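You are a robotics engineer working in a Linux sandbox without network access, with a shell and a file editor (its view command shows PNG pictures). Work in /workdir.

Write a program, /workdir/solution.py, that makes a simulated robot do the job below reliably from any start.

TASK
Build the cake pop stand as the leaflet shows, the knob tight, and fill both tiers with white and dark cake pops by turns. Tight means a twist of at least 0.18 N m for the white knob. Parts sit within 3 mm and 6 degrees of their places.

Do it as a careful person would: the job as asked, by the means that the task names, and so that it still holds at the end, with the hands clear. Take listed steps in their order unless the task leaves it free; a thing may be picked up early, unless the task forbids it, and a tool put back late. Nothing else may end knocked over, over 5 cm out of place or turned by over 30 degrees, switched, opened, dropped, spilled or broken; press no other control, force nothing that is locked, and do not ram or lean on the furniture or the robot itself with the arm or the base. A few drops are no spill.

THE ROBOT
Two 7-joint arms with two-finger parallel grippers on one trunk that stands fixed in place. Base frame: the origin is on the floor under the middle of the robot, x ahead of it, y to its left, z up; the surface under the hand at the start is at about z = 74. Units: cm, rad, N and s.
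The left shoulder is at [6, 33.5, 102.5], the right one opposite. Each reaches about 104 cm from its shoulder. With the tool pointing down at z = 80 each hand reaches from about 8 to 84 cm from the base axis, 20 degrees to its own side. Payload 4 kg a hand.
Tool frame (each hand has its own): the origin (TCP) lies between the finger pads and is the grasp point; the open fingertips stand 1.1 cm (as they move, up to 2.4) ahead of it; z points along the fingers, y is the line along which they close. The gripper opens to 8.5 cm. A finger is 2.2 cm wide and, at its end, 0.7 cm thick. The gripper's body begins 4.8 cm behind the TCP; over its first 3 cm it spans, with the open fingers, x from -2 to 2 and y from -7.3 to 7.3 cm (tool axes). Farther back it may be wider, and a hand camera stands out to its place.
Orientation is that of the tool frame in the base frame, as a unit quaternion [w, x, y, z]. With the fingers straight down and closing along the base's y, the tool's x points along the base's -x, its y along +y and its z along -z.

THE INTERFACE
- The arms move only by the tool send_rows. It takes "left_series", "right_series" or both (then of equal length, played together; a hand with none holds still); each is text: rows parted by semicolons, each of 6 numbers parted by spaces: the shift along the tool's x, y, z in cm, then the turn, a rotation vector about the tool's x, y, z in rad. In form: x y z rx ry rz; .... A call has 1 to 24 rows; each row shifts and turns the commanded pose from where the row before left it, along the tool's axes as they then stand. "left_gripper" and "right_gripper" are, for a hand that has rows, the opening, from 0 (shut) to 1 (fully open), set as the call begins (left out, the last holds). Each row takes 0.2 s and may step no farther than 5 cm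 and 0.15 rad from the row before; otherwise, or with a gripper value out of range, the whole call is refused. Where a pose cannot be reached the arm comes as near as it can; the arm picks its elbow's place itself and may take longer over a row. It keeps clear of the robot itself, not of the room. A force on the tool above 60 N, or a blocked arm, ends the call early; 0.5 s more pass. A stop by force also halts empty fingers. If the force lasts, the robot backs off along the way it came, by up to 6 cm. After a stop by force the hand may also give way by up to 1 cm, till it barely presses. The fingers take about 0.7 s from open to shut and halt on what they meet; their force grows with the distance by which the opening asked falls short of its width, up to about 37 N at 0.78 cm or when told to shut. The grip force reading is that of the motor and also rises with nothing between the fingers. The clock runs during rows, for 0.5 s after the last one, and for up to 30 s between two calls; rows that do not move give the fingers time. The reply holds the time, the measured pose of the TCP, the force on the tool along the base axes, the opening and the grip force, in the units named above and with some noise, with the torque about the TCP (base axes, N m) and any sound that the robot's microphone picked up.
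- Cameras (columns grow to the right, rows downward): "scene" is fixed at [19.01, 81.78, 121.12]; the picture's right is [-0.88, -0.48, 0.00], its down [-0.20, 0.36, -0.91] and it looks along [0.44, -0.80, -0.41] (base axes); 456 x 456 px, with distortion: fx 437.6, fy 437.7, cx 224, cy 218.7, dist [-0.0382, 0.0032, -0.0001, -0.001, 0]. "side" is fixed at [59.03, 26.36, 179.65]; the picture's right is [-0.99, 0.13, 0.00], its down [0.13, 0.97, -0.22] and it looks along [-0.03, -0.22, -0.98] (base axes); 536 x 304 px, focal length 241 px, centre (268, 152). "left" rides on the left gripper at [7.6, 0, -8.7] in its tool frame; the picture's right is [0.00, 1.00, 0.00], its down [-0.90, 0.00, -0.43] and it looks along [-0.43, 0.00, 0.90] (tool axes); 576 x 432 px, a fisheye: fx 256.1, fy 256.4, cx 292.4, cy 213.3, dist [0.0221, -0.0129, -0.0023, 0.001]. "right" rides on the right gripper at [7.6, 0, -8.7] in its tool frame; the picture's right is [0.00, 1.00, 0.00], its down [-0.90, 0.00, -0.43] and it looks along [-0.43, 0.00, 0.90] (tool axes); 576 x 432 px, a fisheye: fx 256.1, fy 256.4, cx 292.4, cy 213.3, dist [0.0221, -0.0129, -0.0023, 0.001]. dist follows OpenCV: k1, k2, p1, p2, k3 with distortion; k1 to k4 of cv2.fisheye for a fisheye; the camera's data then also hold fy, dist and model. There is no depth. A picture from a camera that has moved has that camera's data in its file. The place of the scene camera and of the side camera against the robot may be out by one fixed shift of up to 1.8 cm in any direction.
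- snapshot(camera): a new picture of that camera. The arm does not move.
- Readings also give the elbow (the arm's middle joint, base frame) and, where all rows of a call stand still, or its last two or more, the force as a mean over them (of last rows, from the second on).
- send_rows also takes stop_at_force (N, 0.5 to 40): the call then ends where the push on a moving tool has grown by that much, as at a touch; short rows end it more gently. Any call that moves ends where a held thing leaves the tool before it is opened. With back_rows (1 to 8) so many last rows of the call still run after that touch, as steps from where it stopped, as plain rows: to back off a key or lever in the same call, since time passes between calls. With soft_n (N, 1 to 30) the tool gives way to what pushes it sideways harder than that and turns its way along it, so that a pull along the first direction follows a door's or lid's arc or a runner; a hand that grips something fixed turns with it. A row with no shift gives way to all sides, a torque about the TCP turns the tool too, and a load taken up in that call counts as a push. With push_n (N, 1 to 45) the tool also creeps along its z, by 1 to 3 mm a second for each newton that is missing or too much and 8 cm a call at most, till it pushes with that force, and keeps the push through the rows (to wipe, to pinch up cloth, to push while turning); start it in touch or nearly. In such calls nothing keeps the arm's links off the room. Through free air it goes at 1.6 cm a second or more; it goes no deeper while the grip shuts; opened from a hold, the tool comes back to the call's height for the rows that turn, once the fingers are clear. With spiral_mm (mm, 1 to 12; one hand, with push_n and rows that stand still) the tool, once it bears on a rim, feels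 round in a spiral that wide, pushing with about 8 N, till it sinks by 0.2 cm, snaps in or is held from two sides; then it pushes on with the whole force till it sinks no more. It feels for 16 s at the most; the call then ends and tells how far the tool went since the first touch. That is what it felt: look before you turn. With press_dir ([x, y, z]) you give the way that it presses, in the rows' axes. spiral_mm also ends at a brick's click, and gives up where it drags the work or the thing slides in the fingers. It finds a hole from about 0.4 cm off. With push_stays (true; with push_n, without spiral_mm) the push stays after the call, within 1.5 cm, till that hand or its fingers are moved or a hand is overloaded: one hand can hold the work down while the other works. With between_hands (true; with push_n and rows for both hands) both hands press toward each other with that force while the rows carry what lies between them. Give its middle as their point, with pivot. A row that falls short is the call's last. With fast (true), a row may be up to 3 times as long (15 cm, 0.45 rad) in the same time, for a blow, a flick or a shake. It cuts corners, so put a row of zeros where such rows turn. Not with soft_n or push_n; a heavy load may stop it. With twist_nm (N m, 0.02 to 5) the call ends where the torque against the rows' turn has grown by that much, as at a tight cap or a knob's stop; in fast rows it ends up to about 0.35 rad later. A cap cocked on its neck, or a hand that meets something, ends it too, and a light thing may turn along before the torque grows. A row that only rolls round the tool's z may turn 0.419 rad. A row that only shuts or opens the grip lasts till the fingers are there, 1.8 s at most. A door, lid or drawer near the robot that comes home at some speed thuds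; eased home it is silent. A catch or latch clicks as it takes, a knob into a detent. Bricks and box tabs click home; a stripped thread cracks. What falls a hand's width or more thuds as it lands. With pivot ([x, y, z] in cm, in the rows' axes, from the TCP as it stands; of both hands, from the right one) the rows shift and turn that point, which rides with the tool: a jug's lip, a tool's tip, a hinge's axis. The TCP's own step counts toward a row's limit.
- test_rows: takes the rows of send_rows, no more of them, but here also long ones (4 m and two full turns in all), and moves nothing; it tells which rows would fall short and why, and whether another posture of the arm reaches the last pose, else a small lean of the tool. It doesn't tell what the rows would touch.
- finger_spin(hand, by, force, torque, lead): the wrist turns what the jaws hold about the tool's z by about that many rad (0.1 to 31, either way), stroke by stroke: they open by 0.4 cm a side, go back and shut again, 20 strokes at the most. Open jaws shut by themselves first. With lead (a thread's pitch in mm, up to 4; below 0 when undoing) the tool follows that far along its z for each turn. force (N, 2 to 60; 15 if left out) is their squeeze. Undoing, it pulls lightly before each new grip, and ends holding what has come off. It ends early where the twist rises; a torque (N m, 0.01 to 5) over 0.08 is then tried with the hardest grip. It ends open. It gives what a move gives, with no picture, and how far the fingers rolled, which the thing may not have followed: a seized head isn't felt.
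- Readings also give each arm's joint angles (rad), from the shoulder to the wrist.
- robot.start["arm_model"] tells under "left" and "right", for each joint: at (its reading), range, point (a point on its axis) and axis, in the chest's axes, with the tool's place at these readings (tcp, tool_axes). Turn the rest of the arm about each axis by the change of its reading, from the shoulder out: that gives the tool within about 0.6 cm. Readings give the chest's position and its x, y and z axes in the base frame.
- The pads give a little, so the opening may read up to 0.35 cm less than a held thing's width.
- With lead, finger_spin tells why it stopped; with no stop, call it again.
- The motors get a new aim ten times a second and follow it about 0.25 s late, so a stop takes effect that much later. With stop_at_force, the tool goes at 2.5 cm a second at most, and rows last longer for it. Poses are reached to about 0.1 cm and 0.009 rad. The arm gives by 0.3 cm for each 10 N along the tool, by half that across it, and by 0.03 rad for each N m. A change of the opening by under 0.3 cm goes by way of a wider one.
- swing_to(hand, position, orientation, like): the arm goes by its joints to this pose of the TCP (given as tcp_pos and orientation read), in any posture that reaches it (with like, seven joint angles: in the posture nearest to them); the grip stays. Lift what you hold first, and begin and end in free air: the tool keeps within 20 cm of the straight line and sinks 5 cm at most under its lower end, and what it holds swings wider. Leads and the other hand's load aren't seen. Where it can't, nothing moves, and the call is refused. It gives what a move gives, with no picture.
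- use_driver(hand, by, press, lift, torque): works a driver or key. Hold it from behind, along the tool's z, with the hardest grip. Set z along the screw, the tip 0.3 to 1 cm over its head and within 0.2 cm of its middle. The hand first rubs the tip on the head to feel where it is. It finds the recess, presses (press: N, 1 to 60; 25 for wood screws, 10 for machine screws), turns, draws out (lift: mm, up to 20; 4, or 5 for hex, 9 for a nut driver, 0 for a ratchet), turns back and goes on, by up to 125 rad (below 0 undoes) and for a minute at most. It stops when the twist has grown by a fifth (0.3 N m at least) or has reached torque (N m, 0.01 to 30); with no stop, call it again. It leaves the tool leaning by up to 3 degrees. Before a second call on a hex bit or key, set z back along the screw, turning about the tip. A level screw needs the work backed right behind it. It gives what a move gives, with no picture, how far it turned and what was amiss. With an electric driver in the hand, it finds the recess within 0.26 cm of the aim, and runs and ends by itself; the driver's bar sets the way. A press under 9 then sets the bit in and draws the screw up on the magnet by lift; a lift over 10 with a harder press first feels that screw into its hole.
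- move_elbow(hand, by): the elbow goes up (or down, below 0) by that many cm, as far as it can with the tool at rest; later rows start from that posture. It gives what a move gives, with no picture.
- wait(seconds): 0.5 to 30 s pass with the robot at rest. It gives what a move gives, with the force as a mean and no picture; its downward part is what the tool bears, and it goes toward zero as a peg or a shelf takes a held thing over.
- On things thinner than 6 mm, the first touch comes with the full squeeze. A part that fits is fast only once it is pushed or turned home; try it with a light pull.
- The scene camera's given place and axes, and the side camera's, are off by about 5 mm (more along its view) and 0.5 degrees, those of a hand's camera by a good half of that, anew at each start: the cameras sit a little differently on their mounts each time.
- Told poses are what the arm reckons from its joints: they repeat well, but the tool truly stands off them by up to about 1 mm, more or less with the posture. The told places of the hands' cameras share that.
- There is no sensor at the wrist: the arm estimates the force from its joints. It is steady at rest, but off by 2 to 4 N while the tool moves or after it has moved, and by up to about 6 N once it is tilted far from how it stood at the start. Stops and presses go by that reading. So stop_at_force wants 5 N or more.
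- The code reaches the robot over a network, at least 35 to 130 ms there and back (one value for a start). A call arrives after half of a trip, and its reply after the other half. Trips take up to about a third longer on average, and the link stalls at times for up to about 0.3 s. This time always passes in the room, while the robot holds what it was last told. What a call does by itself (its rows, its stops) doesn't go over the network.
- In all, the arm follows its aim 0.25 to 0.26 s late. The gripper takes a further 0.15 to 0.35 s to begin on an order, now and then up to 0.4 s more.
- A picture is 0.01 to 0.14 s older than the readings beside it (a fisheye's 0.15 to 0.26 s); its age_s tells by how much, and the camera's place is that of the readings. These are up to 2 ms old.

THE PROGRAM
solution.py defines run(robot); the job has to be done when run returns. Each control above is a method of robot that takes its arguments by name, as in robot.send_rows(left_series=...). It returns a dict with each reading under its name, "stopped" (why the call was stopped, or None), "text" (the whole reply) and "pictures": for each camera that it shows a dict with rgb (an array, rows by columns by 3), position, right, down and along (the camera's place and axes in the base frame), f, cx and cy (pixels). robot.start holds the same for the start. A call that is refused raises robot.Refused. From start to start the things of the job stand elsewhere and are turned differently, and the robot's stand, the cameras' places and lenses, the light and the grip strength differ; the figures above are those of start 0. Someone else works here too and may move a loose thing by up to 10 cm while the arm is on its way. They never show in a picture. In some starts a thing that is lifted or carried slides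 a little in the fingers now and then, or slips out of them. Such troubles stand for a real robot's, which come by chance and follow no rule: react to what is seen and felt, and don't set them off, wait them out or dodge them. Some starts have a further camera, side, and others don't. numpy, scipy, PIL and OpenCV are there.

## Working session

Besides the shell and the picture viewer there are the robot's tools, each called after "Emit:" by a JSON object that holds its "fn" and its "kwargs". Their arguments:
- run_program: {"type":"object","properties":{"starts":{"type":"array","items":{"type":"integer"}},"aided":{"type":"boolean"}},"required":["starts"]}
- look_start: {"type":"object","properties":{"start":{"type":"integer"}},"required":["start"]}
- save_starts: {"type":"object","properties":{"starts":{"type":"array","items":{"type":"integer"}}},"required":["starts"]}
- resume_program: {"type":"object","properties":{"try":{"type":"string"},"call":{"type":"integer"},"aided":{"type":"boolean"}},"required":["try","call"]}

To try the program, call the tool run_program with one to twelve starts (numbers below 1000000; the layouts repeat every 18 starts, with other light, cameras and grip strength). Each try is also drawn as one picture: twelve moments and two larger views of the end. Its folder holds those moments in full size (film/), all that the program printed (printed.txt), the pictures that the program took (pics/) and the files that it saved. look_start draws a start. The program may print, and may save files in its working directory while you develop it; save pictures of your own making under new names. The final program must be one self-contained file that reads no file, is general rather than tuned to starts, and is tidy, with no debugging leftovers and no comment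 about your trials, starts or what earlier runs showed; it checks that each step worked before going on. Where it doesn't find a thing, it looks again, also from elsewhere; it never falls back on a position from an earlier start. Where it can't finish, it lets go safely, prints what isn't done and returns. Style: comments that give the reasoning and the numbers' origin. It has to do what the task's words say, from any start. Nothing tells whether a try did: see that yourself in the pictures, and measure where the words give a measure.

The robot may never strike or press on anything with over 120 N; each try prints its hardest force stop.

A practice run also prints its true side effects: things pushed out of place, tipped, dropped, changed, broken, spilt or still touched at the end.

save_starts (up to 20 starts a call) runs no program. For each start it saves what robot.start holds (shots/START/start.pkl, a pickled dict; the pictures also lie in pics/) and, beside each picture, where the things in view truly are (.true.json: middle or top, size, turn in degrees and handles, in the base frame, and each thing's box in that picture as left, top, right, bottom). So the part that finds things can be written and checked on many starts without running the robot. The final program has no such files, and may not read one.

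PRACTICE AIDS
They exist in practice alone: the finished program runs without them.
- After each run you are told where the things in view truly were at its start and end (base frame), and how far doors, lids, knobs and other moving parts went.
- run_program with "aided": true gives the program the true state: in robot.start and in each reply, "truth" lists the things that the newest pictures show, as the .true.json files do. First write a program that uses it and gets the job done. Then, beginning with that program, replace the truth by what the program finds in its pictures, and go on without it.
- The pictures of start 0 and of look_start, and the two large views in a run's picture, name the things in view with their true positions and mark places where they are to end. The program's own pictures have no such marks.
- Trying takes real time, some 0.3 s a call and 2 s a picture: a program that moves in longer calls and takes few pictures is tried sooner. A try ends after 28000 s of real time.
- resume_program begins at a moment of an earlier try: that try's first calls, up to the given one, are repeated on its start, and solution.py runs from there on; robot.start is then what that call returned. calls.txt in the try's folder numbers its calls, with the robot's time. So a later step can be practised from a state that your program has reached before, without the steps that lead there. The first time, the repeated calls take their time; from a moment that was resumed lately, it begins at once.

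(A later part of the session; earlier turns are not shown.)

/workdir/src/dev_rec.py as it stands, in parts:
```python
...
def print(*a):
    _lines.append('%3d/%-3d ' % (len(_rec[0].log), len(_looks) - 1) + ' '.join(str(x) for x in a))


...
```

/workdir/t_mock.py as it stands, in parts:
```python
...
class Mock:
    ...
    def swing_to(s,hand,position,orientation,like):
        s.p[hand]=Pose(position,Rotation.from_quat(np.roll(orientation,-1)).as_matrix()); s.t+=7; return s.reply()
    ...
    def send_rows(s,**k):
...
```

```bash
cd /workdir && cat > solution.py <<'E'
import numpy as np
def run(robot):
    def show(r): print(r['left_tcp_pos'], r['left_orientation'], r['left_joint angles'], r['left_elbow'], r['t'], r.get('stopped'))
    show(robot.swing_to(hand='left', position=[62.6, 11.3, 100], orientation=[0, 1, 0, 0], like=[0.78, 0.96, 1.05, 1.07, -0.8, 1.48, 0.45]))
    for by in (-10, -10, 15, 15, 15):
        try: show(robot.move_elbow(hand='left', by=by))
        except robot.Refused as e: print('refused', e)
    show(robot.send_rows(left_series='0 0 1 0 0 0;0 0 0 0 0 0;0 0 0 0 0 0', left_gripper=1))
E
grep -v "print('   " <(cat src/[a-y]_*.py) | awk 'length>120 {print length": "$0}' | cut -c1-175
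```

```text
125:         found = [Bench(self.leaflet)] + [slab for slab in (self.foot, self.block, self.tray, self.leaflet, self.cup) if slab]
122:     return any(np.any(ball_votes(view, points)[COLOURS.index(pop.kind)] > 0.55) for view in near_views(views, pop.origin))
132:         tier, fit = best_of([(tier, fit)] + [fit_thing(guess, near, [0.6] * 3 + [0.1] * 3, (9, 6, 4, 2.5, 2)) for guess in guesses])
122:         fits.append(fit_thing(tier_at(guess.end, UP, near) if kind == 'tier' else guess, near, spread, (9, 6, 4, 2.5, 2)))
125:     # The hub and the collar pass for a knob with a support of up to 0.55, and the best of many guesses has to do better too.
123:         return max((Fit([view], outline, start, spread, swell=1.5 if load.is_pop else 0.5) for start in starts), key=merit)
122:     light, warm = ([view.read(channel, points + 0.45 * side * aside) for side in (0, 1, -1)] for channel in (LIGHT, WARM))
121:     evidence = np.maximum.reduce([whiter, apart * (abs(warm[0]) < 0.25), unlike[0] - np.maximum(*unlike[1:])]).clip(0, 1)
123:         likeness = [np.exp(np.einsum('...ij,ij', poses.axes, pose.axes) / 0.2 - 15 - (norm(poses.tcp - pose.tcp) / 3) ** 2)
123:         # Most poses fail at the table, which is quick to test.  A rod that goes through the thing may be between the jaws.
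124:             costs[alive] = np.maximum(costs[alive], unease(passing[alive], gripper_boxes(self.holds.width), self.obstacles))
127:         return np.minimum.reduce([cylinder_gap(points, self.foot.centre(z), UP, radius, 20) for z, radius in self.STEPS]) - 2.5
124:     costs = arm.strain(poses) + arm.strain(poses.backed(HOVER)) + veer ** 2 + 2 * abs(axes[:, 2, 1]) + 4 * (lean - 0.7) ** 2
123:         return min((glide(a, b, turns) for turns in (0, 1, -1)), key=lambda leg: abs(np.unwrap(arm.posture(leg)[3])).max())
124:                 places += [(foot.middle[0] - CAMERA_PLACE[0] + dx, foot.middle[1] + 4 * arm.sign, 104, 0) for dx in (4, -4)]
127:         gripped = thing.at((arm.pose.tcp - thing.origin) @ thing.axis * (move.width < 1) if thing.is_pop else thing.length / 2)
125:         costs = 3 * off_the_wood + np.maximum(2 * nearer, -0.4 * nearer) - 3 * np.minimum(room, 0.5) - np.minimum(in_view, 1)
127:         goal = easiest([goal for goal in self.wanted() if goal.kind == kind and arm.width > 1 and not rest]) or easiest(places)
244:             print(move.thing.kind, move.thing.origin.round(1), '->', move.goal.origin.round(1), move.arm.side, 'pitch %.0f yaw %.0f style %d cost %.1f' % (np.degrees(np.a
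```

Emit:
{"fn": "run_program", "kwargs": {"starts": [101], "aided": true}}

```text
start 101: the program ran to its end; ended at 18 s after 7 calls; force stops 0; side effects: none; picture: runs/022_start101/film.png
truly, at the start (base frame, cm): round stand foot middle [62.6, 11.2, 80.7], turned -95.0 degrees; white column middle [61.0, 29.0, 76.4], turned -80.0 degrees; upper tier middle [66.3, 39.9, 76.6], turned 78.0 degrees; brass collar middle [66.9, 30.1, 75.0], turned -80.0 degrees; white cake pop middle [45.1, -4.9, 75.0], turned 21.0 degrees; dark cake pop middle [58.3, -21.2, 77.8], turned -63.0 degrees; white cake pop middle [60.3, -14.6, 80.0], turned -90.0 degrees; dark cake pop middle [67.4, -4.0, 80.0], turned -90.0 degrees; white cake pop middle [67.4, -10.9, 80.0], turned -90.0 degrees; dark cake pop middle [67.3, -25.1, 80.0], turned -90.0 degrees; white cake pop middle [67.4, -18.1, 80.0], turned -90.0 degrees; dark cake pop middle [74.3, -14.4, 80.0], turned -90.0 degrees; white cake pop middle [84.0, -19.0, 75.0], turned 179.0 degrees; dark cake pop middle [74.3, -7.4, 80.0], turned -90.0 degrees; white knob middle [72.8, 31.2, 75.9], turned -80.0 degrees; drying block middle [67.4, -14.5, 75.8], turned -90.0 degrees
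truly, at the end (base frame, cm): round stand foot middle [62.6, 11.2, 80.7], turned -95.0 degrees; white column middle [61.0, 29.0, 76.4], turned -80.0 degrees; upper tier middle [66.3, 39.9, 76.6], turned 78.0 degrees; brass collar middle [66.9, 30.1, 75.0], turned -80.0 degrees; white cake pop middle [45.1, -4.9, 75.0], turned 21.0 degrees; dark cake pop middle [58.3, -21.2, 77.8], turned -63.0 degrees; white cake pop middle [60.3, -14.6, 80.0], turned -90.0 degrees; dark cake pop middle [67.4, -4.0, 80.0], turned -90.0 degrees; white cake pop middle [67.4, -10.9, 80.0], turned -90.0 degrees; dark cake pop middle [67.3, -25.1, 80.0], turned -90.0 degrees; white cake pop middle [67.4, -18.1, 80.0], turned -90.0 degrees; dark cake pop middle [74.3, -14.4, 80.0], turned -90.0 degrees; white cake pop middle [84.0, -19.0, 75.0], turned 179.0 degrees; dark cake pop middle [74.3, -7.4, 80.0], turned -90.0 degrees; white knob middle [72.8, 31.2, 75.9], turned -80.0 degrees; drying block middle [67.4, -14.5, 75.8], turned -90.0 degrees
[62.58, 11.32, 99.97] [0.0, 1.0, -0.002, -0.002] [0.726, 0.895, 1.044, 0.881, -0.744, 1.67, 0.01] [31.39, 11.59, 128.39] 7.8 None
[62.62, 11.3, 99.95] [-0.001, 1.0, -0.001, -0.001] [0.794, 1.166, 1.805, 0.888, -1.381, 1.998, 0.185] [34.18, 6.21, 118.51] 10.1 None
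[62.62, 11.32, 99.99] [0.0, 1.0, -0.001, 0.0] [0.789, 1.189, 1.861, 0.888, -1.433, 2.028, 0.188] [34.6, 6.1, 117.59] 11.1 None
[62.62, 11.3, 100.0] [0.0, 1.0, -0.001, 0.0] [0.552, 0.787, 0.483, 0.871, -0.335, 1.546, -0.187] [31.89, 17.8, 132.0] 14.5 None
[62.61, 11.27, 100.04] [0.0, 1.0, -0.001, 0.0] [0.473, 0.771, 0.278, 0.864, -0.192, 1.525, -0.262] [32.51, 20.12, 132.51] 15.8 None
[62.6, 11.27, 100.01] [0.0, 1.0, -0.001, -0.001] [0.473, 0.771, 0.278, 0.866, -0.192, 1.525, -0.26] [32.51, 20.12, 132.51] 16.6 None
[62.61, 11.29, 99.03] [0.0, 1.0, -0.001, -0.001] [0.475, 0.775, 0.276, 0.892, -0.192, 1.497, -0.258] [32.5, 19.99, 132.39] 17.8 None
```

```bash
cd /workdir; cat build.sh; wc -l src/*.py; cat ed.py; ls bak runs | head -40
```

```text
#!/bin/bash
# usage: build.sh [extra files]  -> solution.py
cat src/[a-y]_*.py "$@" > solution.py; python3 -m py_compile solution.py
    80 src/a_base.py
    57 src/b_gripper.py
   245 src/c_view.py
   350 src/d_things.py
    74 src/dev_rec.py
    38 src/dev_zdrop.py
   121 src/e_world.py
   514 src/g_find.py
   227 src/h_arm.py
   422 src/i_plan.py
   694 src/j_job.py
  2822 total
def sub(p,old,new):
    p='src/'+p; s=open(p).read(); assert s.count(old)==1,(p,s.count(old),old); open(p,'w').write(s.replace(old,new))
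def between(p,a,b,new):
    p='src/'+p; s=open(p).read(); i=s.index(a); j=s.index(b,i) if b else len(s); open(p,'w').write(s[:i]+new+s[j:])
bak:
src_014
src_015
src_017
src_017b
src_018
src_019
src_020
src_021

runs:
002_start0
004_start0
005_start0
006_start0
007_start0
008_start0
009_start0
010_start0
010_start3
011_start37
011_start38
011_start40
011_start41
011_start42
011_start43
011_start44
011_start45
012_start39
012_start46
012_start47
012_start48
012_start49
012_start50
012_start51
012_start52
012_start53
012_start58
012_start60
013_start0
```

```bash
cd /workdir; cat src/a_base.py src/b_gripper.py src/c_view.py src/d_things.py
```

```text
import contextlib
import itertools

import cv2
import numpy as np
from scipy import ndimage, optimize
from scipy.spatial.transform import Rotation

UP = np.array([0.0, 0.0, 1.0])
DOWN = np.diag([-1.0, 1.0, -1.0])       # tool axes with the fingers straight down
TAU = 2 * np.pi


class Trouble(Exception):
    """A step didn't go as planned; the text tells what was seen or felt."""


def unit(v):
    v = np.asarray(v, float)
    return v / (np.linalg.norm(v, axis=-1, keepdims=True) + 1e-12)


def norm(v):
    return np.linalg.norm(v, axis=-1)


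def dot(a, b):
    return np.sum(a * b, -1)


def turn(vector):
    shape = np.shape(vector)
    return Rotation.from_rotvec(np.array(vector, float).reshape(-1, 3)).as_matrix().reshape(shape + (3,))


def turn_vector(matrix):
    return Rotation.from_matrix(matrix).as_rotvec()


def wrap(angle, period=TAU):
    return (angle + period / 2) % period - period / 2


def heading(angle):
    angle = np.asarray(angle, float)
    return np.stack([np.cos(angle), np.sin(angle), np.zeros_like(angle)], -1)


def bearing(v):
    v = np.asarray(v, float)
    return np.arctan2(v[..., 1], v[..., 0])


def angle_between(a, b):
    return np.arccos(np.clip(dot(unit(a), unit(b)), -1, 1))


def shortest_turn(a, b):
    """The smallest rotation that takes direction a to direction b."""
    return turn(unit(np.cross(a, b)) * angle_between(a, b)[..., None])


def across(axis):
    """Two unit vectors square to the axis and to each other."""
    first = unit(np.cross(axis, [0.0, 1.0, 0.0] if abs(axis[1]) < 0.9 else [1.0, 0.0, 0.0]))
    return first, np.cross(axis, first)


def at_height(p, z):
    return np.array([p[0], p[1], z], float)


def level_patch(half, step):
    """A level square grid of points round the origin."""
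    steps = np.arange(-half, half + step / 2, step)
    return np.stack(np.meshgrid(steps, steps, [0.0]), -1)[:, :, 0]


def ramp(value, zero, one):
    return np.clip((value - zero) / (one - zero), 0, 1)


# ------------------------------------------------------------------ the gripper

OPEN = 8.5
RELEASE = 1.0       # the fingers let go by this much
PAD_HALF_WIDTH = 1.1
PAD_THICKNESS = 0.75
CAMERA_PLACE = np.array([7.6, 0.0, -8.7])
CAMERA_TILT = 0.4443            # the camera looks along (-0.43, 0, 0.90) of the tool
CAMERA_AXES = turn([0, -CAMERA_TILT, 0]) @ turn([0, 0, np.pi / 2])


def fingertip(opening):
    """How far the fingertips stand ahead of the TCP: they swing forward as they shut."""
    return float(np.interp(opening, [1.5, 3.0, 4.5, 6.5, OPEN], [2.4, 2.35, 2.14, 1.7, 1.06]))


def finger_boxes(opening):
    """Corners (low, high) in tool axes of boxes round the pads, their backs and the links."""
    half, tip = opening / 2, fingertip(opening)
    one = np.array([
        [[-PAD_HALF_WIDTH, half, tip - 3.75], [PAD_HALF_WIDTH, half + PAD_THICKNESS, tip]],
        [[-0.9, half + PAD_THICKNESS, tip - 3.75], [0.9, half + 1.25, tip - 0.6]],
        [[-1.5, half, tip - 5.2], [1.5, half + 1.8, tip - 3.7]],
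        [[-1.5, half, tip - 5.2], [1.5, half + 3.3, tip - 4.1]],
        [[-1.9, min(half, 2.5), -9.5], [1.9, max(6.8, half + 3.2), tip - 5.0]]])
    other = np.sort(one * [1, -1, 1], axis=1)
    palm = [[[-2.0, -4.0, -10.0], [2.0, 4.0, -4.8]]]
    return np.concatenate([one, other, palm])


# What lies behind the palm: the base, its cable box, the camera, the camera's holder
# and the wrist, whose centre is 31 cm behind the TCP.
BODY_BOXES = np.array([
    [[-3.9, -3.9, -14.0], [3.9, 3.9, -7.0]],
    [[-5.3, -2.0, -12.4], [-3.0, 2.0, -8.2]],
    [[4.0, -1.5, -12.5], [10.2, 1.5, -8.2]],
    [[3.7, -4.7, -16.5], [8.0, 4.7, -14.0]],
    [[-4.5, -4.5, -36.0], [4.5, 4.5, -14.0]]])


def gripper_boxes(opening):
    """The fingers, and the body with 0.5 cm to spare for its cables and screws."""
    return np.concatenate([finger_boxes(opening), BODY_BOXES + [[-0.5], [0.5]]])


def box_corners(box):
    return np.array(list(itertools.product(*box.T)))


def box_edges(box, spacing):
    """Points along the twelve edges of a box."""
    corners = box_corners(box)
    return np.concatenate([
        np.linspace(a, b, int(norm(b - a) / spacing) + 2)
        for a, b in itertools.combinations(corners, 2) if np.count_nonzero(a != b) == 1])


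# ------------------------------------------------------------------ pictures

LIGHT, WARM, YELLOW, SOLID, NOT_WOOD = range(5)
ANY = (LIGHT, WARM)     # for an edge whose background isn't known


def disc_kernel(size):
    return cv2.getStructuringElement(cv2.MORPH_ELLIPSE, (size, size))


class View:
    """A hand camera's picture, in channels that don't depend on exposure or colour cast.

    LIGHT is 1 on the table.  WARM, log(red / blue), ignores shade: 0 on the table and on
    white parts, 0.2 on white chocolate, 0.65 on wood.  YELLOW is high on brass alone.
    SOLID is LIGHT without thin bright lines, such as the icing on a dark pop.
    """

    def __init__(self, picture, side, tcp, opening, mount):
        self.side, self.tcp, self.opening = side, np.array(tcp, float), opening
        told = np.array([picture['right'], picture['down'], picture['along']], float).T
        self.tool = turn(turn_vector(told @ CAMERA_AXES.T))
        self.focal = np.array([picture['f'], picture.get('fy', picture['f'])])
        self.centre = np.array([picture['cx'], picture['cy']])
        self.dist = np.array(picture['dist'], float)
        rgb = cv2.GaussianBlur(np.asarray(picture['rgb'], np.float32), (0, 0), 0.7)
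        self.size, self.ball_maps = rgb.shape[:2], None
        self.set_mount(mount)
        rgb = (rgb + 2) / (self.table_colour(rgb) + 2)
        red, green, blue = np.moveaxis(np.log(cv2.GaussianBlur(rgb, (0, 0), 0.6)), -1, 0)
        self.channels = [np.float32(c) for c in (rgb.mean(-1), red - blue, 2 * green - red - blue)]
        self.channels.append(cv2.morphologyEx(self.channels[LIGHT], cv2.MORPH_OPEN, disc_kernel(9)))

    def set_mount(self, mount):
        """mount: the camera's shift and turn, in tool axes, from its nominal place."""
        self.position = self.tcp + self.tool @ (CAMERA_PLACE + mount[:3])
        self.axes = self.tool @ turn(mount[3:]) @ CAMERA_AXES
        # The lens's image circle ends about 1.1 rad off its axis.
        self.inside = np.zeros(self.size, np.uint8)
        cv2.circle(self.inside, tuple(int(c) for c in self.centre), int(1.07 * self.focal[0]), 1, -1)
        self.inside[:2] = self.inside[-2:] = 0
        self.free = self.inside.copy()
        for box in finger_boxes(self.opening):
            self.hide(self.from_tool(box_edges(box, 1.0)))

    def table_colour(self, rgb):
        """The table is the least warm of the bright surfaces."""
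        pixels = rgb[self.free > 0][::7]
        pixels = pixels[pixels.sum(1) >= np.percentile(pixels.sum(1), 65)]
        warmth = np.log((pixels[:, 0] + 2) / (pixels[:, 2] + 2))
        return np.median(pixels[warmth < np.percentile(warmth, 25) + 0.06], axis=0)

    def mark_wood(self, point):
        """Makes NOT_WOOD: 0 where it looks like the wood round a point, 1 where it clearly doesn't."""
        light, warm = (self.read(channel, point + level_patch(1.5, 0.15)) for channel in (LIGHT, WARM))
        wooden = warm > 0.4
        if wooden.sum() < 20:
            return False
        unlike = np.hypot((self.channels[WARM] - np.median(warm[wooden])) / 0.4,
                          np.log(self.channels[LIGHT] / np.median(light[wooden])) / 0.6)
        self.channels[NOT_WOOD:] = [np.float32(np.minimum(unlike, 1))]
        return True

    def hide(self, points):
        """Takes the hull of these points, and 3 px round it, out of the usable picture."""
        hull = cv2.convexHull(np.int32(self.project(points).round()))
        cv2.fillConvexPoly(self.free, hull, 0)
        cv2.polylines(self.free, [hull], True, 0, 6)

    def from_tool(self, points):
        return self.tcp + points @ self.tool.T

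    def project(self, points):
        q = (points - self.position) @ self.axes
        off = np.hypot(q[..., 0], q[..., 1]) + 1e-9
        angle = np.minimum(np.arctan2(off, q[..., 2]), 1.4)
        a2, k = angle * angle, self.dist
        scale = angle * (1 + a2 * (k[0] + a2 * (k[1] + a2 * (k[2] + a2 * k[3])))) / off
        return q[..., :2] * scale[..., None] * self.focal + self.centre

    def lookup(self, image, pixels, how=cv2.INTER_LINEAR):
        # cv2.remap takes maps of under 32767 rows and columns.
        flat = np.float32(pixels).reshape(-1, 2)
        padded = np.pad(flat, ((0, -len(flat) % 256 or 256), (0, 0))).reshape(-1, 256, 2)
        values = cv2.remap(image, padded, None, how, borderMode=cv2.BORDER_REPLICATE)
        return values.ravel()[:len(flat)].reshape(pixels.shape[:-1])

    def read(self, channel, points):
        """The channel where these points of the room appear; NaN where they can't be seen."""
        pixels = self.project(points)
        seen = self.lookup(self.free, pixels, cv2.INTER_NEAREST)
        return np.where(seen, self.lookup(self.channels[channel], pixels), np.nan)

    def sees(self, points):
        return self.lookup(self.free, self.project(points), cv2.INTER_NEAREST) > 0


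class Edge:
    """Points of an outline, with the way along it and the way out of the thing.

    sign tells whether the channel is higher inside (1), lower (-1) or either (0).
    """

    def __init__(self, points, along, outward, channel, sign):
        self.points, self.along, self.outward = np.broadcast_arrays(points, along, outward)
        self.channel, self.sign = channel, sign
        self.shown = np.ones(len(self.points), bool)

    def facing(self, view):
        """Where the wall under this edge faces the camera."""
        return np.sum(self.outward * (view.position - self.points), -1) > 0

    def only(self, shown):
        self.shown = self.shown & shown
        return self


def circle(centre, axis, radius, count, channel, sign):
    first, second = across(axis)
    angle = (np.arange(count)[:, None] + 0.5) * TAU / count
    outward = np.cos(angle) * first + np.sin(angle) * second
    return Edge(centre + radius * outward, np.cross(axis, outward), outward, channel, sign)


def line(a, b, outward, count, channel, sign):
    return Edge(np.linspace(a, b, count), unit(b - a), outward, channel, sign)


def ball_outline(centre, radius, view, count, channel, sign):
    sight = centre - view.position
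    share = (radius / norm(sight)) ** 2
    return circle(centre - share * sight, unit(sight), radius * np.sqrt(1 - share), count, channel, sign)


def flanks(a, b, radius, view, count, channel, sign):
    """The two straight outlines of a cylinder from a to b."""
    axis = unit(b - a)
    toward = view.position - a
    toward = toward - axis * (toward @ axis)
    share = min(radius / norm(toward), 0.99)
    sideways = np.cross(axis, unit(toward)) * np.sqrt(1 - share ** 2)
    outwards = [unit(toward) * share + sign_ * sideways for sign_ in (1, -1)]
    return [line(a + radius * out, b + radius * out, out, count, channel, sign) for out in outwards]


def find_steps(view, edge, reach, mask):
    """Looks across an edge, reach pixels to each side, for the nearest strong step.

    Returns the pixels found, the normals there, which points are in view and how clear
    each step is, from 0 to 1.
    """
    pixels = view.project(edge.points)
    along = unit(view.project(edge.points + 0.01 * edge.along) - pixels)
    normal = along[:, ::-1] * [1, -1]
    outward = view.project(edge.points + 0.01 * edge.outward) - pixels
    normal *= np.where(np.sum(normal * outward, -1) < 0, -1, 1)[:, None]
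    offsets = np.arange(-reach - 1.5, reach + 1.6, 0.5)
    track = pixels[:, None] + offsets[:, None] * normal[:, None]
    tracks = track + np.array([-1, 0, 1])[:, None, None, None] * along[:, None]
    profiles = np.array([view.lookup(view.channels[i], tracks).mean(0) for i in np.atleast_1d(edge.channel)])
    slopes = (profiles[..., :-4] - profiles[..., 4:]) / 2
    slope = slopes[0] * edge.sign if edge.sign else np.linalg.norm(slopes, axis=0)
    offsets = offsets[2:-2]
    before, here, after = slope[:, :-2], slope[:, 1:-1], slope[:, 2:]
    merit = np.where((here >= before) & (here > after), here, 0) * np.exp(-0.5 * (offsets[1:-1] / reach) ** 2)
    rows, best = np.arange(len(pixels)), merit.argmax(1)
    before, here, after = before[rows, best], here[rows, best], after[rows, best]
    shift = offsets[1:-1][best] + 0.25 * (before - after) / np.minimum(before - 2 * here + after, -1e-6)
    seen = edge.shown & view.lookup(mask, track[:, [2, -3]], cv2.INTER_NEAREST).all(1)
    # Grain makes slopes of up to about 0.008 a pixel.
    clarity = seen * (merit[rows, best] > 0) * ramp(here, 0.006, 0.025)
    return pixels + shift[:, None] * normal, normal, seen, clarity


class Fit:
    """Moves a thing's outline onto the steps in the pictures.

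    outline(values, view) gives the thing's edges; spread tells how far each value may be
    off its start.  Blur and shade push all steps in or out alike, by about `swell` pixels.
    Afterwards: values, seen (points in view) and support (the share of them that lie
    within 1.2 px of a step).
    """

    def __init__(self, views, outline, start, spread, reaches=(6, 4, 2.5, 2), on_gripper=False, swell=0.5):
        start, spread = np.array(start, float), np.array(spread, float)
        state, width = np.zeros(len(start) + 1), np.append(spread, swell)

        def pixels(values):
            return np.concatenate([view.project(np.concatenate([e.points for e in outline(values, view)]))
                                   for view in views])

        for reach in reaches:
            values = start + state[:-1] * spread
            steps = [find_steps(view, edge, reach, view.inside if on_gripper else view.free)
                     for view in views for edge in outline(values, view)]
            target, normal, seen, clarity = (np.concatenate(part) for part in zip(*steps))
            now = pixels(values)
            gap = np.sum((target - now) * normal, -1)
            slopes = [np.sum((pixels(values + nudge) - now) * normal, -1) / 1e-3 for nudge in np.diag(spread * 1e-3)]
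            jacobian = np.stack(slopes + [np.full(len(gap), width[-1])], -1)
            gap += jacobian[:, :-1] @ state[:-1]
            for scale in np.geomspace(reach / 2, max(reach / 4, 0.5), 8):
                weight = clarity / (1 + ((gap - jacobian @ state) / scale) ** 2) ** 2
                weighted = jacobian.T * weight
                state = np.linalg.solve(weighted @ jacobian + np.eye(len(state)), weighted @ gap)
        self.values = start + state[:-1] * spread
        self.error = np.sqrt(np.diag(np.linalg.inv(weighted @ jacobian + np.eye(len(state)))))[:-1] * spread
        self.swell = state[-1] * width[-1]
        self.misses = np.where(clarity, gap - jacobian @ state, np.nan)[seen]
        self.seen = int(seen.sum())
        self.support = np.sum(clarity * (abs(gap - jacobian @ state) < 1.2)) / max(self.seen, 1)


def pad_outline(view, opening):
< truncated lines 354-385 >
...of the job
# All sizes are in cm, measured from pictures and by touch.

TABLE = 74.0
TRAY_HALF = np.array([10.0, 11.5])
TRAY_FLOOR, TRAY_RIM = TABLE + 0.4, TABLE + 1.1
BLOCK_HALF = np.array([9.0, 12.2])
BLOCK_TOP = TABLE + 3.6
BLOCK_HOLES = np.array([[x, y] for x, ys in ((-7, (-7, 0, 7)), (0, (-10.5, -3.5, 3.5, 10.5)), (7, (-7, 0, 7)))
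                        for y in ys])
FOOT_RADIUS, FOOT_TOP, FOOT_HOLE_RING = 9.5, TABLE + 2.8, 7.7
ROD_RADIUS, ROD_TOP = 0.4, TABLE + 13.5
TIER_RADIUS, TIER_HOLE_RING, HUB_HEIGHT = 5.2, 3.9, 2.0
HOLE_DEPTH, BLOCK_HOLE_DEPTH = 2.0, 3.05
BALL_RADIUS, STICK_RADIUS, STICK_LENGTH = 1.55, 0.2, 9.45      # length from the ball's centre
CUP_RADIUS, CUP_TOP = 5.0, TABLE + 12
COLOURS = ('white', 'dark')

# The parts in the leaflet's order, each with its radius where it is gripped and its height.
PARTS = {'column': (1.5, 4.0), 'tier': (1.4, 4.4), 'collar': (1.1, 1.2), 'knob': (1.45, 3.0)}
# How the small parts show, with their rounded edges: the edges of the top and the underside
# (distance from the top, radius), and the straight stretches of the side (from, to, radius).
# The knob is domed, and bulges near its top.
PROFILES = {'column': ((0, 1.43), (4.0, 1.45), [(0.3, 3.7, 1.5)]),
            'collar': ((0, 0.99), (1.2, 0.93), [(0.3, 0.9, 0.97)]),
            'knob': ((0.18, 1.1), (3.0, 1.22), [(0.7, 1.2, 1.42), (2.0, 2.8, 1.23)])}
BORE_RADIUS = 0.47
NAMES = {'white': 'white cake pop', 'dark': 'dark cake pop', 'column': 'white column', 'tier': 'upper tier',
         'collar': 'brass collar', 'knob': 'white knob'}
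# The height of each part's underside in the finished stand.
SEATS = dict(zip(PARTS, FOOT_TOP + np.cumsum([0] + [height for _, height in PARTS.values()])))
TIER_TOP = SEATS['collar'] - HUB_HEIGHT


def beyond(*overs):
    """The distance from a solid, given how far a point lies beyond faces that are square to each other."""
    return np.sqrt(sum(np.maximum(over, 0) ** 2 for over in overs)) + np.minimum(np.maximum.reduce(overs), 0)


def cylinder_gap(points, origin, axis, radius, length):
    offset = points - origin
    along = offset @ axis
    aside = np.sqrt(np.maximum(np.einsum('...i,...i', offset, offset) - along ** 2, 0))
    return beyond(aside - radius, abs(along - length / 2) - length / 2)


def beads(points, radius=0.0):
    """Spheres as rows of x, y, z and radius."""
    points = np.reshape(points, (-1, 3))
    return np.column_stack([points, np.full(len(points), radius)])


def rim(centre, axis, radius):
    return beads(circle(centre, axis, radius, int(7 * radius) + 4, None, 0).points)


class Thing:
    """A part or a cake pop.

    origin is the middle of a part's top, or of a pop's ball.  axis runs from there through
    the thing, and points down once it is in place.  spoke points at one of the tier's holes.

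    Like every obstacle it has gap(points), the distance to its faces, and beads(), spheres
    along its edges.  Two solids can only meet with an edge or corner of one of them.
    """

    def __init__(self, kind, origin, axis=-UP, spoke=None):
        self.kind, self.is_pop = kind, kind in COLOURS
        self.radius, self.length = (BALL_RADIUS, STICK_LENGTH) if self.is_pop else PARTS[kind]
        self.origin, self.axis = np.array(origin, float), unit(axis)
        if spoke is None:
            spoke = heading(0.0) if abs(self.axis[2]) > 0.985 else UP
        self.spoke = unit(spoke - self.axis * (spoke @ self.axis))

    def at(self, distance):
        return self.origin + np.multiply.outer(distance, self.axis)

    @property
    def end(self):
        return self.at(self.length)

    @property
    def upright(self):
        return self.axis[2] < -0.985

    @property
    def steep(self):
        return self.axis[2] < -0.7

    @property
    def toppled(self):
        return self.kind in PROFILES and not self.upright

    @property
    def frame(self):
        return np.column_stack([self.spoke, np.cross(self.axis, self.spoke), self.axis])

    def moved(self, rotation, shift):
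        return Thing(self.kind, rotation @ self.origin + shift, rotation @ self.axis, rotation @ self.spoke)

    def nudged(self, values):
        """Shifted by values[:3] and turned about its origin by values[3:]."""
        rotation = turn(values[3:])
        return Thing(self.kind, self.origin + values[:3], rotation @ self.axis, rotation @ self.spoke)

    def holes(self):
        """The tier's four holes."""
        side = np.cross(self.axis, self.spoke)
        return self.at(HUB_HEIGHT) + TIER_HOLE_RING * np.array([self.spoke, side, -self.spoke, -side])

    def cylinders(self):
        """Each as its distance from the origin, its radius and its length."""
        if self.is_pop:
            return [(0, STICK_RADIUS, STICK_LENGTH)]
        disc = [(HUB_HEIGHT, TIER_RADIUS, self.length - HUB_HEIGHT)] * (self.kind == 'tier')
        return [(0, self.radius, self.length)] + disc

    def gap(self, points):
        gaps = [cylinder_gap(points, self.at(start), self.axis, *size) for start, *size in self.cylinders()]
        return np.minimum.reduce(gaps + [norm(points - self.origin) - BALL_RADIUS] * self.is_pop)

    def beads(self):
        if self.is_pop:
            stick = beads(self.at(np.linspace(1.8, STICK_LENGTH - STICK_RADIUS, 9)), STICK_RADIUS)
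            return np.vstack([beads(self.origin, BALL_RADIUS), stick])
        return np.vstack([rim(self.at(start + share * length), self.axis, radius)
                          for start, radius, length in self.cylinders() for share in (0, 0.5, 1)])

    def outline(self, view):
        if self.is_pop:
            return self.ball_edges(view) + self.stick_edges(view)
        if self.kind == 'tier':
            return self.tier_edges(view)
        top, underside, stretches = PROFILES[self.kind]
        brass = self.kind == 'collar'
        cue = (YELLOW, 1) if brass else (ANY, 0)
        sight = self.origin - view.position
        steep, held = abs(unit(sight) @ self.axis) > 0.95, norm(sight) < 14.5
        edges = []
        for (distance, radius), outward in ((top, -self.axis), (underside, self.axis)):
            centre = self.at(distance)
            face_shows = (view.position - centre) @ outward > 0
            edge = circle(centre, self.axis, radius, 24, *cue)
            # Between a face and the wall brass looks all alike, but white differs by its shade.
            edges.append(edge.only(edge.facing(view) != face_shows if brass else edge.facing(view) | face_shows))
            # The knob is closed at its top.  A steep view goes right through the short collar,
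            # and between the pads its face is as dark as its bore.
            dark_bore = not (steep or held) if brass else self.kind == 'column' or distance > 1
            edges.append(circle(centre, self.axis, BORE_RADIUS, 12, LIGHT, -1).only(face_shows and dark_bore))
        for start, stop, radius in stretches:
            sides = flanks(self.at(start), self.at(stop), radius, view, 2 + int(2.5 * (stop - start)), *cue)
            edges += [side.only(not steep) for side in sides]
        return edges

    def tier_edges(self, view):
        face = self.at(HUB_HEIGHT)
        edges = wood_rim(lambda *cue: circle(face, self.axis, TIER_RADIUS, 48, *cue), view)
        edges += [hole_edge(hole, -self.axis) for hole in self.holes()]
        return edges + [circle(self.origin, self.axis, BORE_RADIUS, 12, LIGHT, -1)]

    def ball_edges(self, view):
        cue = (WARM, 0) if self.kind == 'white' else (SOLID, -1)
        return [ball_outline(self.origin, BALL_RADIUS, view, 48, *cue)]

    def stick_edges(self, view):
        edges = flanks(self.at(2.2), self.at(STICK_LENGTH - 0.4), STICK_RADIUS, view, 14, LIGHT, 1)
        for edge in edges:
            edge.only(~over_balls(edge.points, self.origin, view))
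        return edges

    def tip_edges(self, view):
        """The last of the stick.  It is white, but near the wood it lies in the shade of its own ball."""
        end = circle(self.end, self.axis, STICK_RADIUS, 16, NOT_WOOD, 1)
        return [end.only(end.facing(view)), *flanks(self.at(STICK_LENGTH - 2.5), self.at(STICK_LENGTH - 0.2),
                                                    STICK_RADIUS, view, 6, NOT_WOOD, 1)]


def over_spots(points, centres, radius, view):
    """Which points show within a radius of one of these centres."""
    sights = np.reshape(centres, (-1, 3)) - view.position
    return np.any(unit(points - view.position) @ unit(sights).T > np.cos(radius / norm(sights)), -1)


def over_balls(points, centres, view):
    """Which points show on one of these balls, whose swirl would mislead."""
    return over_spots(points, centres, 1.2 * BALL_RADIUS, view)


def wood_rim(make, view):
    """The top edge of a wooden thing: against the table, or against its own darker wall."""
    far, near = make(WARM, 1), make(LIGHT, 1)
    return [far.only(~far.facing(view)), near.only(near.facing(view))]


def hole_edge(hole, up=UP):
    # A hole is countersunk; its dark part shows 0.33 cm in radius, just under the surface.
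    return circle(hole - 0.09 * up, up, 0.33, 12, LIGHT, -1)


class Slab:
    """Something flat on the table: its middle (x, y) and its turn about the vertical."""

    def __init__(self, x, y, yaw):
        self.values = np.array([x, y, yaw], float)
        self.middle, self.yaw = np.array([x, y, 0.0]), yaw
        self.axes = turn(UP * yaw)

    def centre(self, z):
        return at_height(self.middle, z)

    def point(self, xy, z):
        return self.middle + np.asarray(xy, float) @ self.axes[:, :2].T + z * UP

    def local(self, points):
        return ((points - self.middle) @ self.axes)[..., :2]

    def box_gap(self, points, half, top):
        x, y = np.moveaxis(abs(self.local(points)) - half, -1, 0)
        return beyond(x, y, points[..., 2] - top)

    def border(self, half, z):
        corners = self.point(half * np.array([[1, 1], [1, -1], [-1, -1], [-1, 1], [1, 1]]), z)
        return beads([np.linspace(a, b, 20, endpoint=False) for a, b in zip(corners, corners[1:])])

    def sides(self, half, z, channel, sign):
        edges = []
        for out in np.array([[1, 0], [0, 1], [-1, 0], [0, -1]]):
            along = out[::-1] * (half - 1.5)
            edges.append(line(self.point(out * half - along, z), self.point(out * half + along, z),
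                              self.axes[:, :2] @ out, 16, channel, sign))
        return edges


class Foot(Slab):
    def holes(self):
        return self.point(FOOT_HOLE_RING * heading(np.pi / 2 + np.arange(6) * TAU / 6)[:, :2], FOOT_TOP)

    def gap(self, points):
        return cylinder_gap(points, self.centre(FOOT_TOP), -UP, FOOT_RADIUS, 20)

    def beads(self):
        return rim(self.centre(FOOT_TOP), UP, FOOT_RADIUS)

    def outline(self, view):
        edges = wood_rim(lambda *cue: circle(self.centre(FOOT_TOP), UP, FOOT_RADIUS, 48, *cue), view)
        return edges + [hole_edge(hole) for hole in self.holes()]


class Rod(Foot):
    def gap(self, points):
        return cylinder_gap(points, self.centre(ROD_TOP), -UP, ROD_RADIUS, 20)

    def beads(self):
        return beads([self.centre(z) for z in np.linspace(FOOT_TOP, ROD_TOP - 0.25, 14)], ROD_RADIUS)


class Block(Slab):
    def holes(self):
        return self.point(BLOCK_HOLES, BLOCK_TOP)

    def gap(self, points):
        return self.box_gap(points, BLOCK_HALF, BLOCK_TOP)

    def beads(self):
        return self.border(BLOCK_HALF, BLOCK_TOP)

    def outline(self, view):
        edges = [edge for i in range(4)
                 for edge in wood_rim(lambda *cue: self.sides(BLOCK_HALF, BLOCK_TOP, *cue)[i], view)]
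        return edges + [hole_edge(hole) for hole in self.holes()]


class Tray(Slab):
    def gap(self, points):
        hollow = np.minimum(-self.box_gap(points, TRAY_HALF - 0.5, 1000), points[..., 2] - TRAY_FLOOR)
        return np.maximum(self.box_gap(points, TRAY_HALF, TRAY_RIM), hollow)

    def beads(self):
        return np.vstack([self.border(TRAY_HALF - inset, TRAY_RIM) for inset in (0, 0.5)])

    def outline(self, view):
        return [edge.only(~edge.facing(view)) for edge in self.sides(TRAY_HALF, TRAY_RIM, LIGHT, -1)]


class Leaflet(Slab):
    """An A3 card that leans back by 30 degrees; the middle is that of its lower edge."""
    HALF_WIDTH, HEIGHT, LEAN = 21.0, 30.5, np.pi / 6

    def __init__(self, x, y, yaw):
        super().__init__(x, y, yaw)
        self.card = self.axes @ turn([0, self.LEAN, 0])     # x: into the card, y: left, z: up the card

    def printed(self, left, up):
        return self.middle + TABLE * UP + self.card @ [0, left, up]

    def gap(self, points):
        """The card counts as solid from its face back, and as 0.5 cm larger than it is."""
        into, left, up = np.moveaxis((points - self.printed(0, 0)) @ self.card, -1, 0)
        return beyond(-into, abs(left) - self.HALF_WIDTH, up - self.HEIGHT) - 0.5

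    def beads(self):
        return beads([self.printed(side * self.HALF_WIDTH, up) for side in (1, -1) for up in range(31)], 0.5)

    def outline(self, view):
        # The view from above is a brown disc; the stand beside it ends in a flatter arc.
        disc = circle(self.printed(-10.1, 5.1), self.card[:, 0], 3.4, 24, WARM, 1)
        arc = circle(self.printed(10.0, 5.6), self.card[:, 0], 3.9, 36, WARM, 1)
        return [disc, arc.only(arc.outward @ self.card[:, 2] < -0.7)]


class Cup(Slab):
    """It stands at the edge of the pictures, so it counts as 0.5 cm wider than it is."""

    def gap(self, points):
        return cylinder_gap(points, self.centre(CUP_TOP), -UP, CUP_RADIUS + 0.5, 20)

    def beads(self):
        return rim(self.centre(CUP_TOP), UP, CUP_RADIUS + 0.5)

    def outline(self, view):
        top = circle(self.centre(CUP_TOP), UP, CUP_RADIUS, 36, WARM, -1)
        sides = flanks(self.centre(TABLE + 4), self.centre(CUP_TOP - 1), CUP_RADIUS - 0.2, view, 10, WARM, -1)
        return [top.only(~top.facing(view)), *sides]


class Bench:
    """The table, the wall behind it, and the next table to the right with other people's things."""

    def __init__(self, leaflet):
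        # The wall is 98 cm away or more, and the leaflet with its prop takes 20 cm in front of it.
        self.wall = max(leaflet.middle[0] + 20, 98) if leaflet else 98

    def gap(self, points):
        return np.minimum.reduce([points[..., 2] - TABLE, self.wall - points[..., 0],
                                  beyond(points[..., 1] + 60, points[..., 2] - (TABLE + 25))])

    def beads(self):
        return beads([])


def fit_slab(slab, views, spread=(0.5, 0.5, 0.04), reaches=(6, 4, 2.5, 2)):
    fit = Fit(views, lambda values, view: type(slab)(*values).outline(view), slab.values, spread, reaches)
    return type(slab)(*fit.values), fit


def fit_thing(thing, views, spread, reaches=(6, 4, 2.5, 2)):
    fit = Fit(views, lambda values, view: thing.nudged(values).outline(view), np.zeros(6), spread, reaches)
    return thing.nudged(fit.values), fit
```

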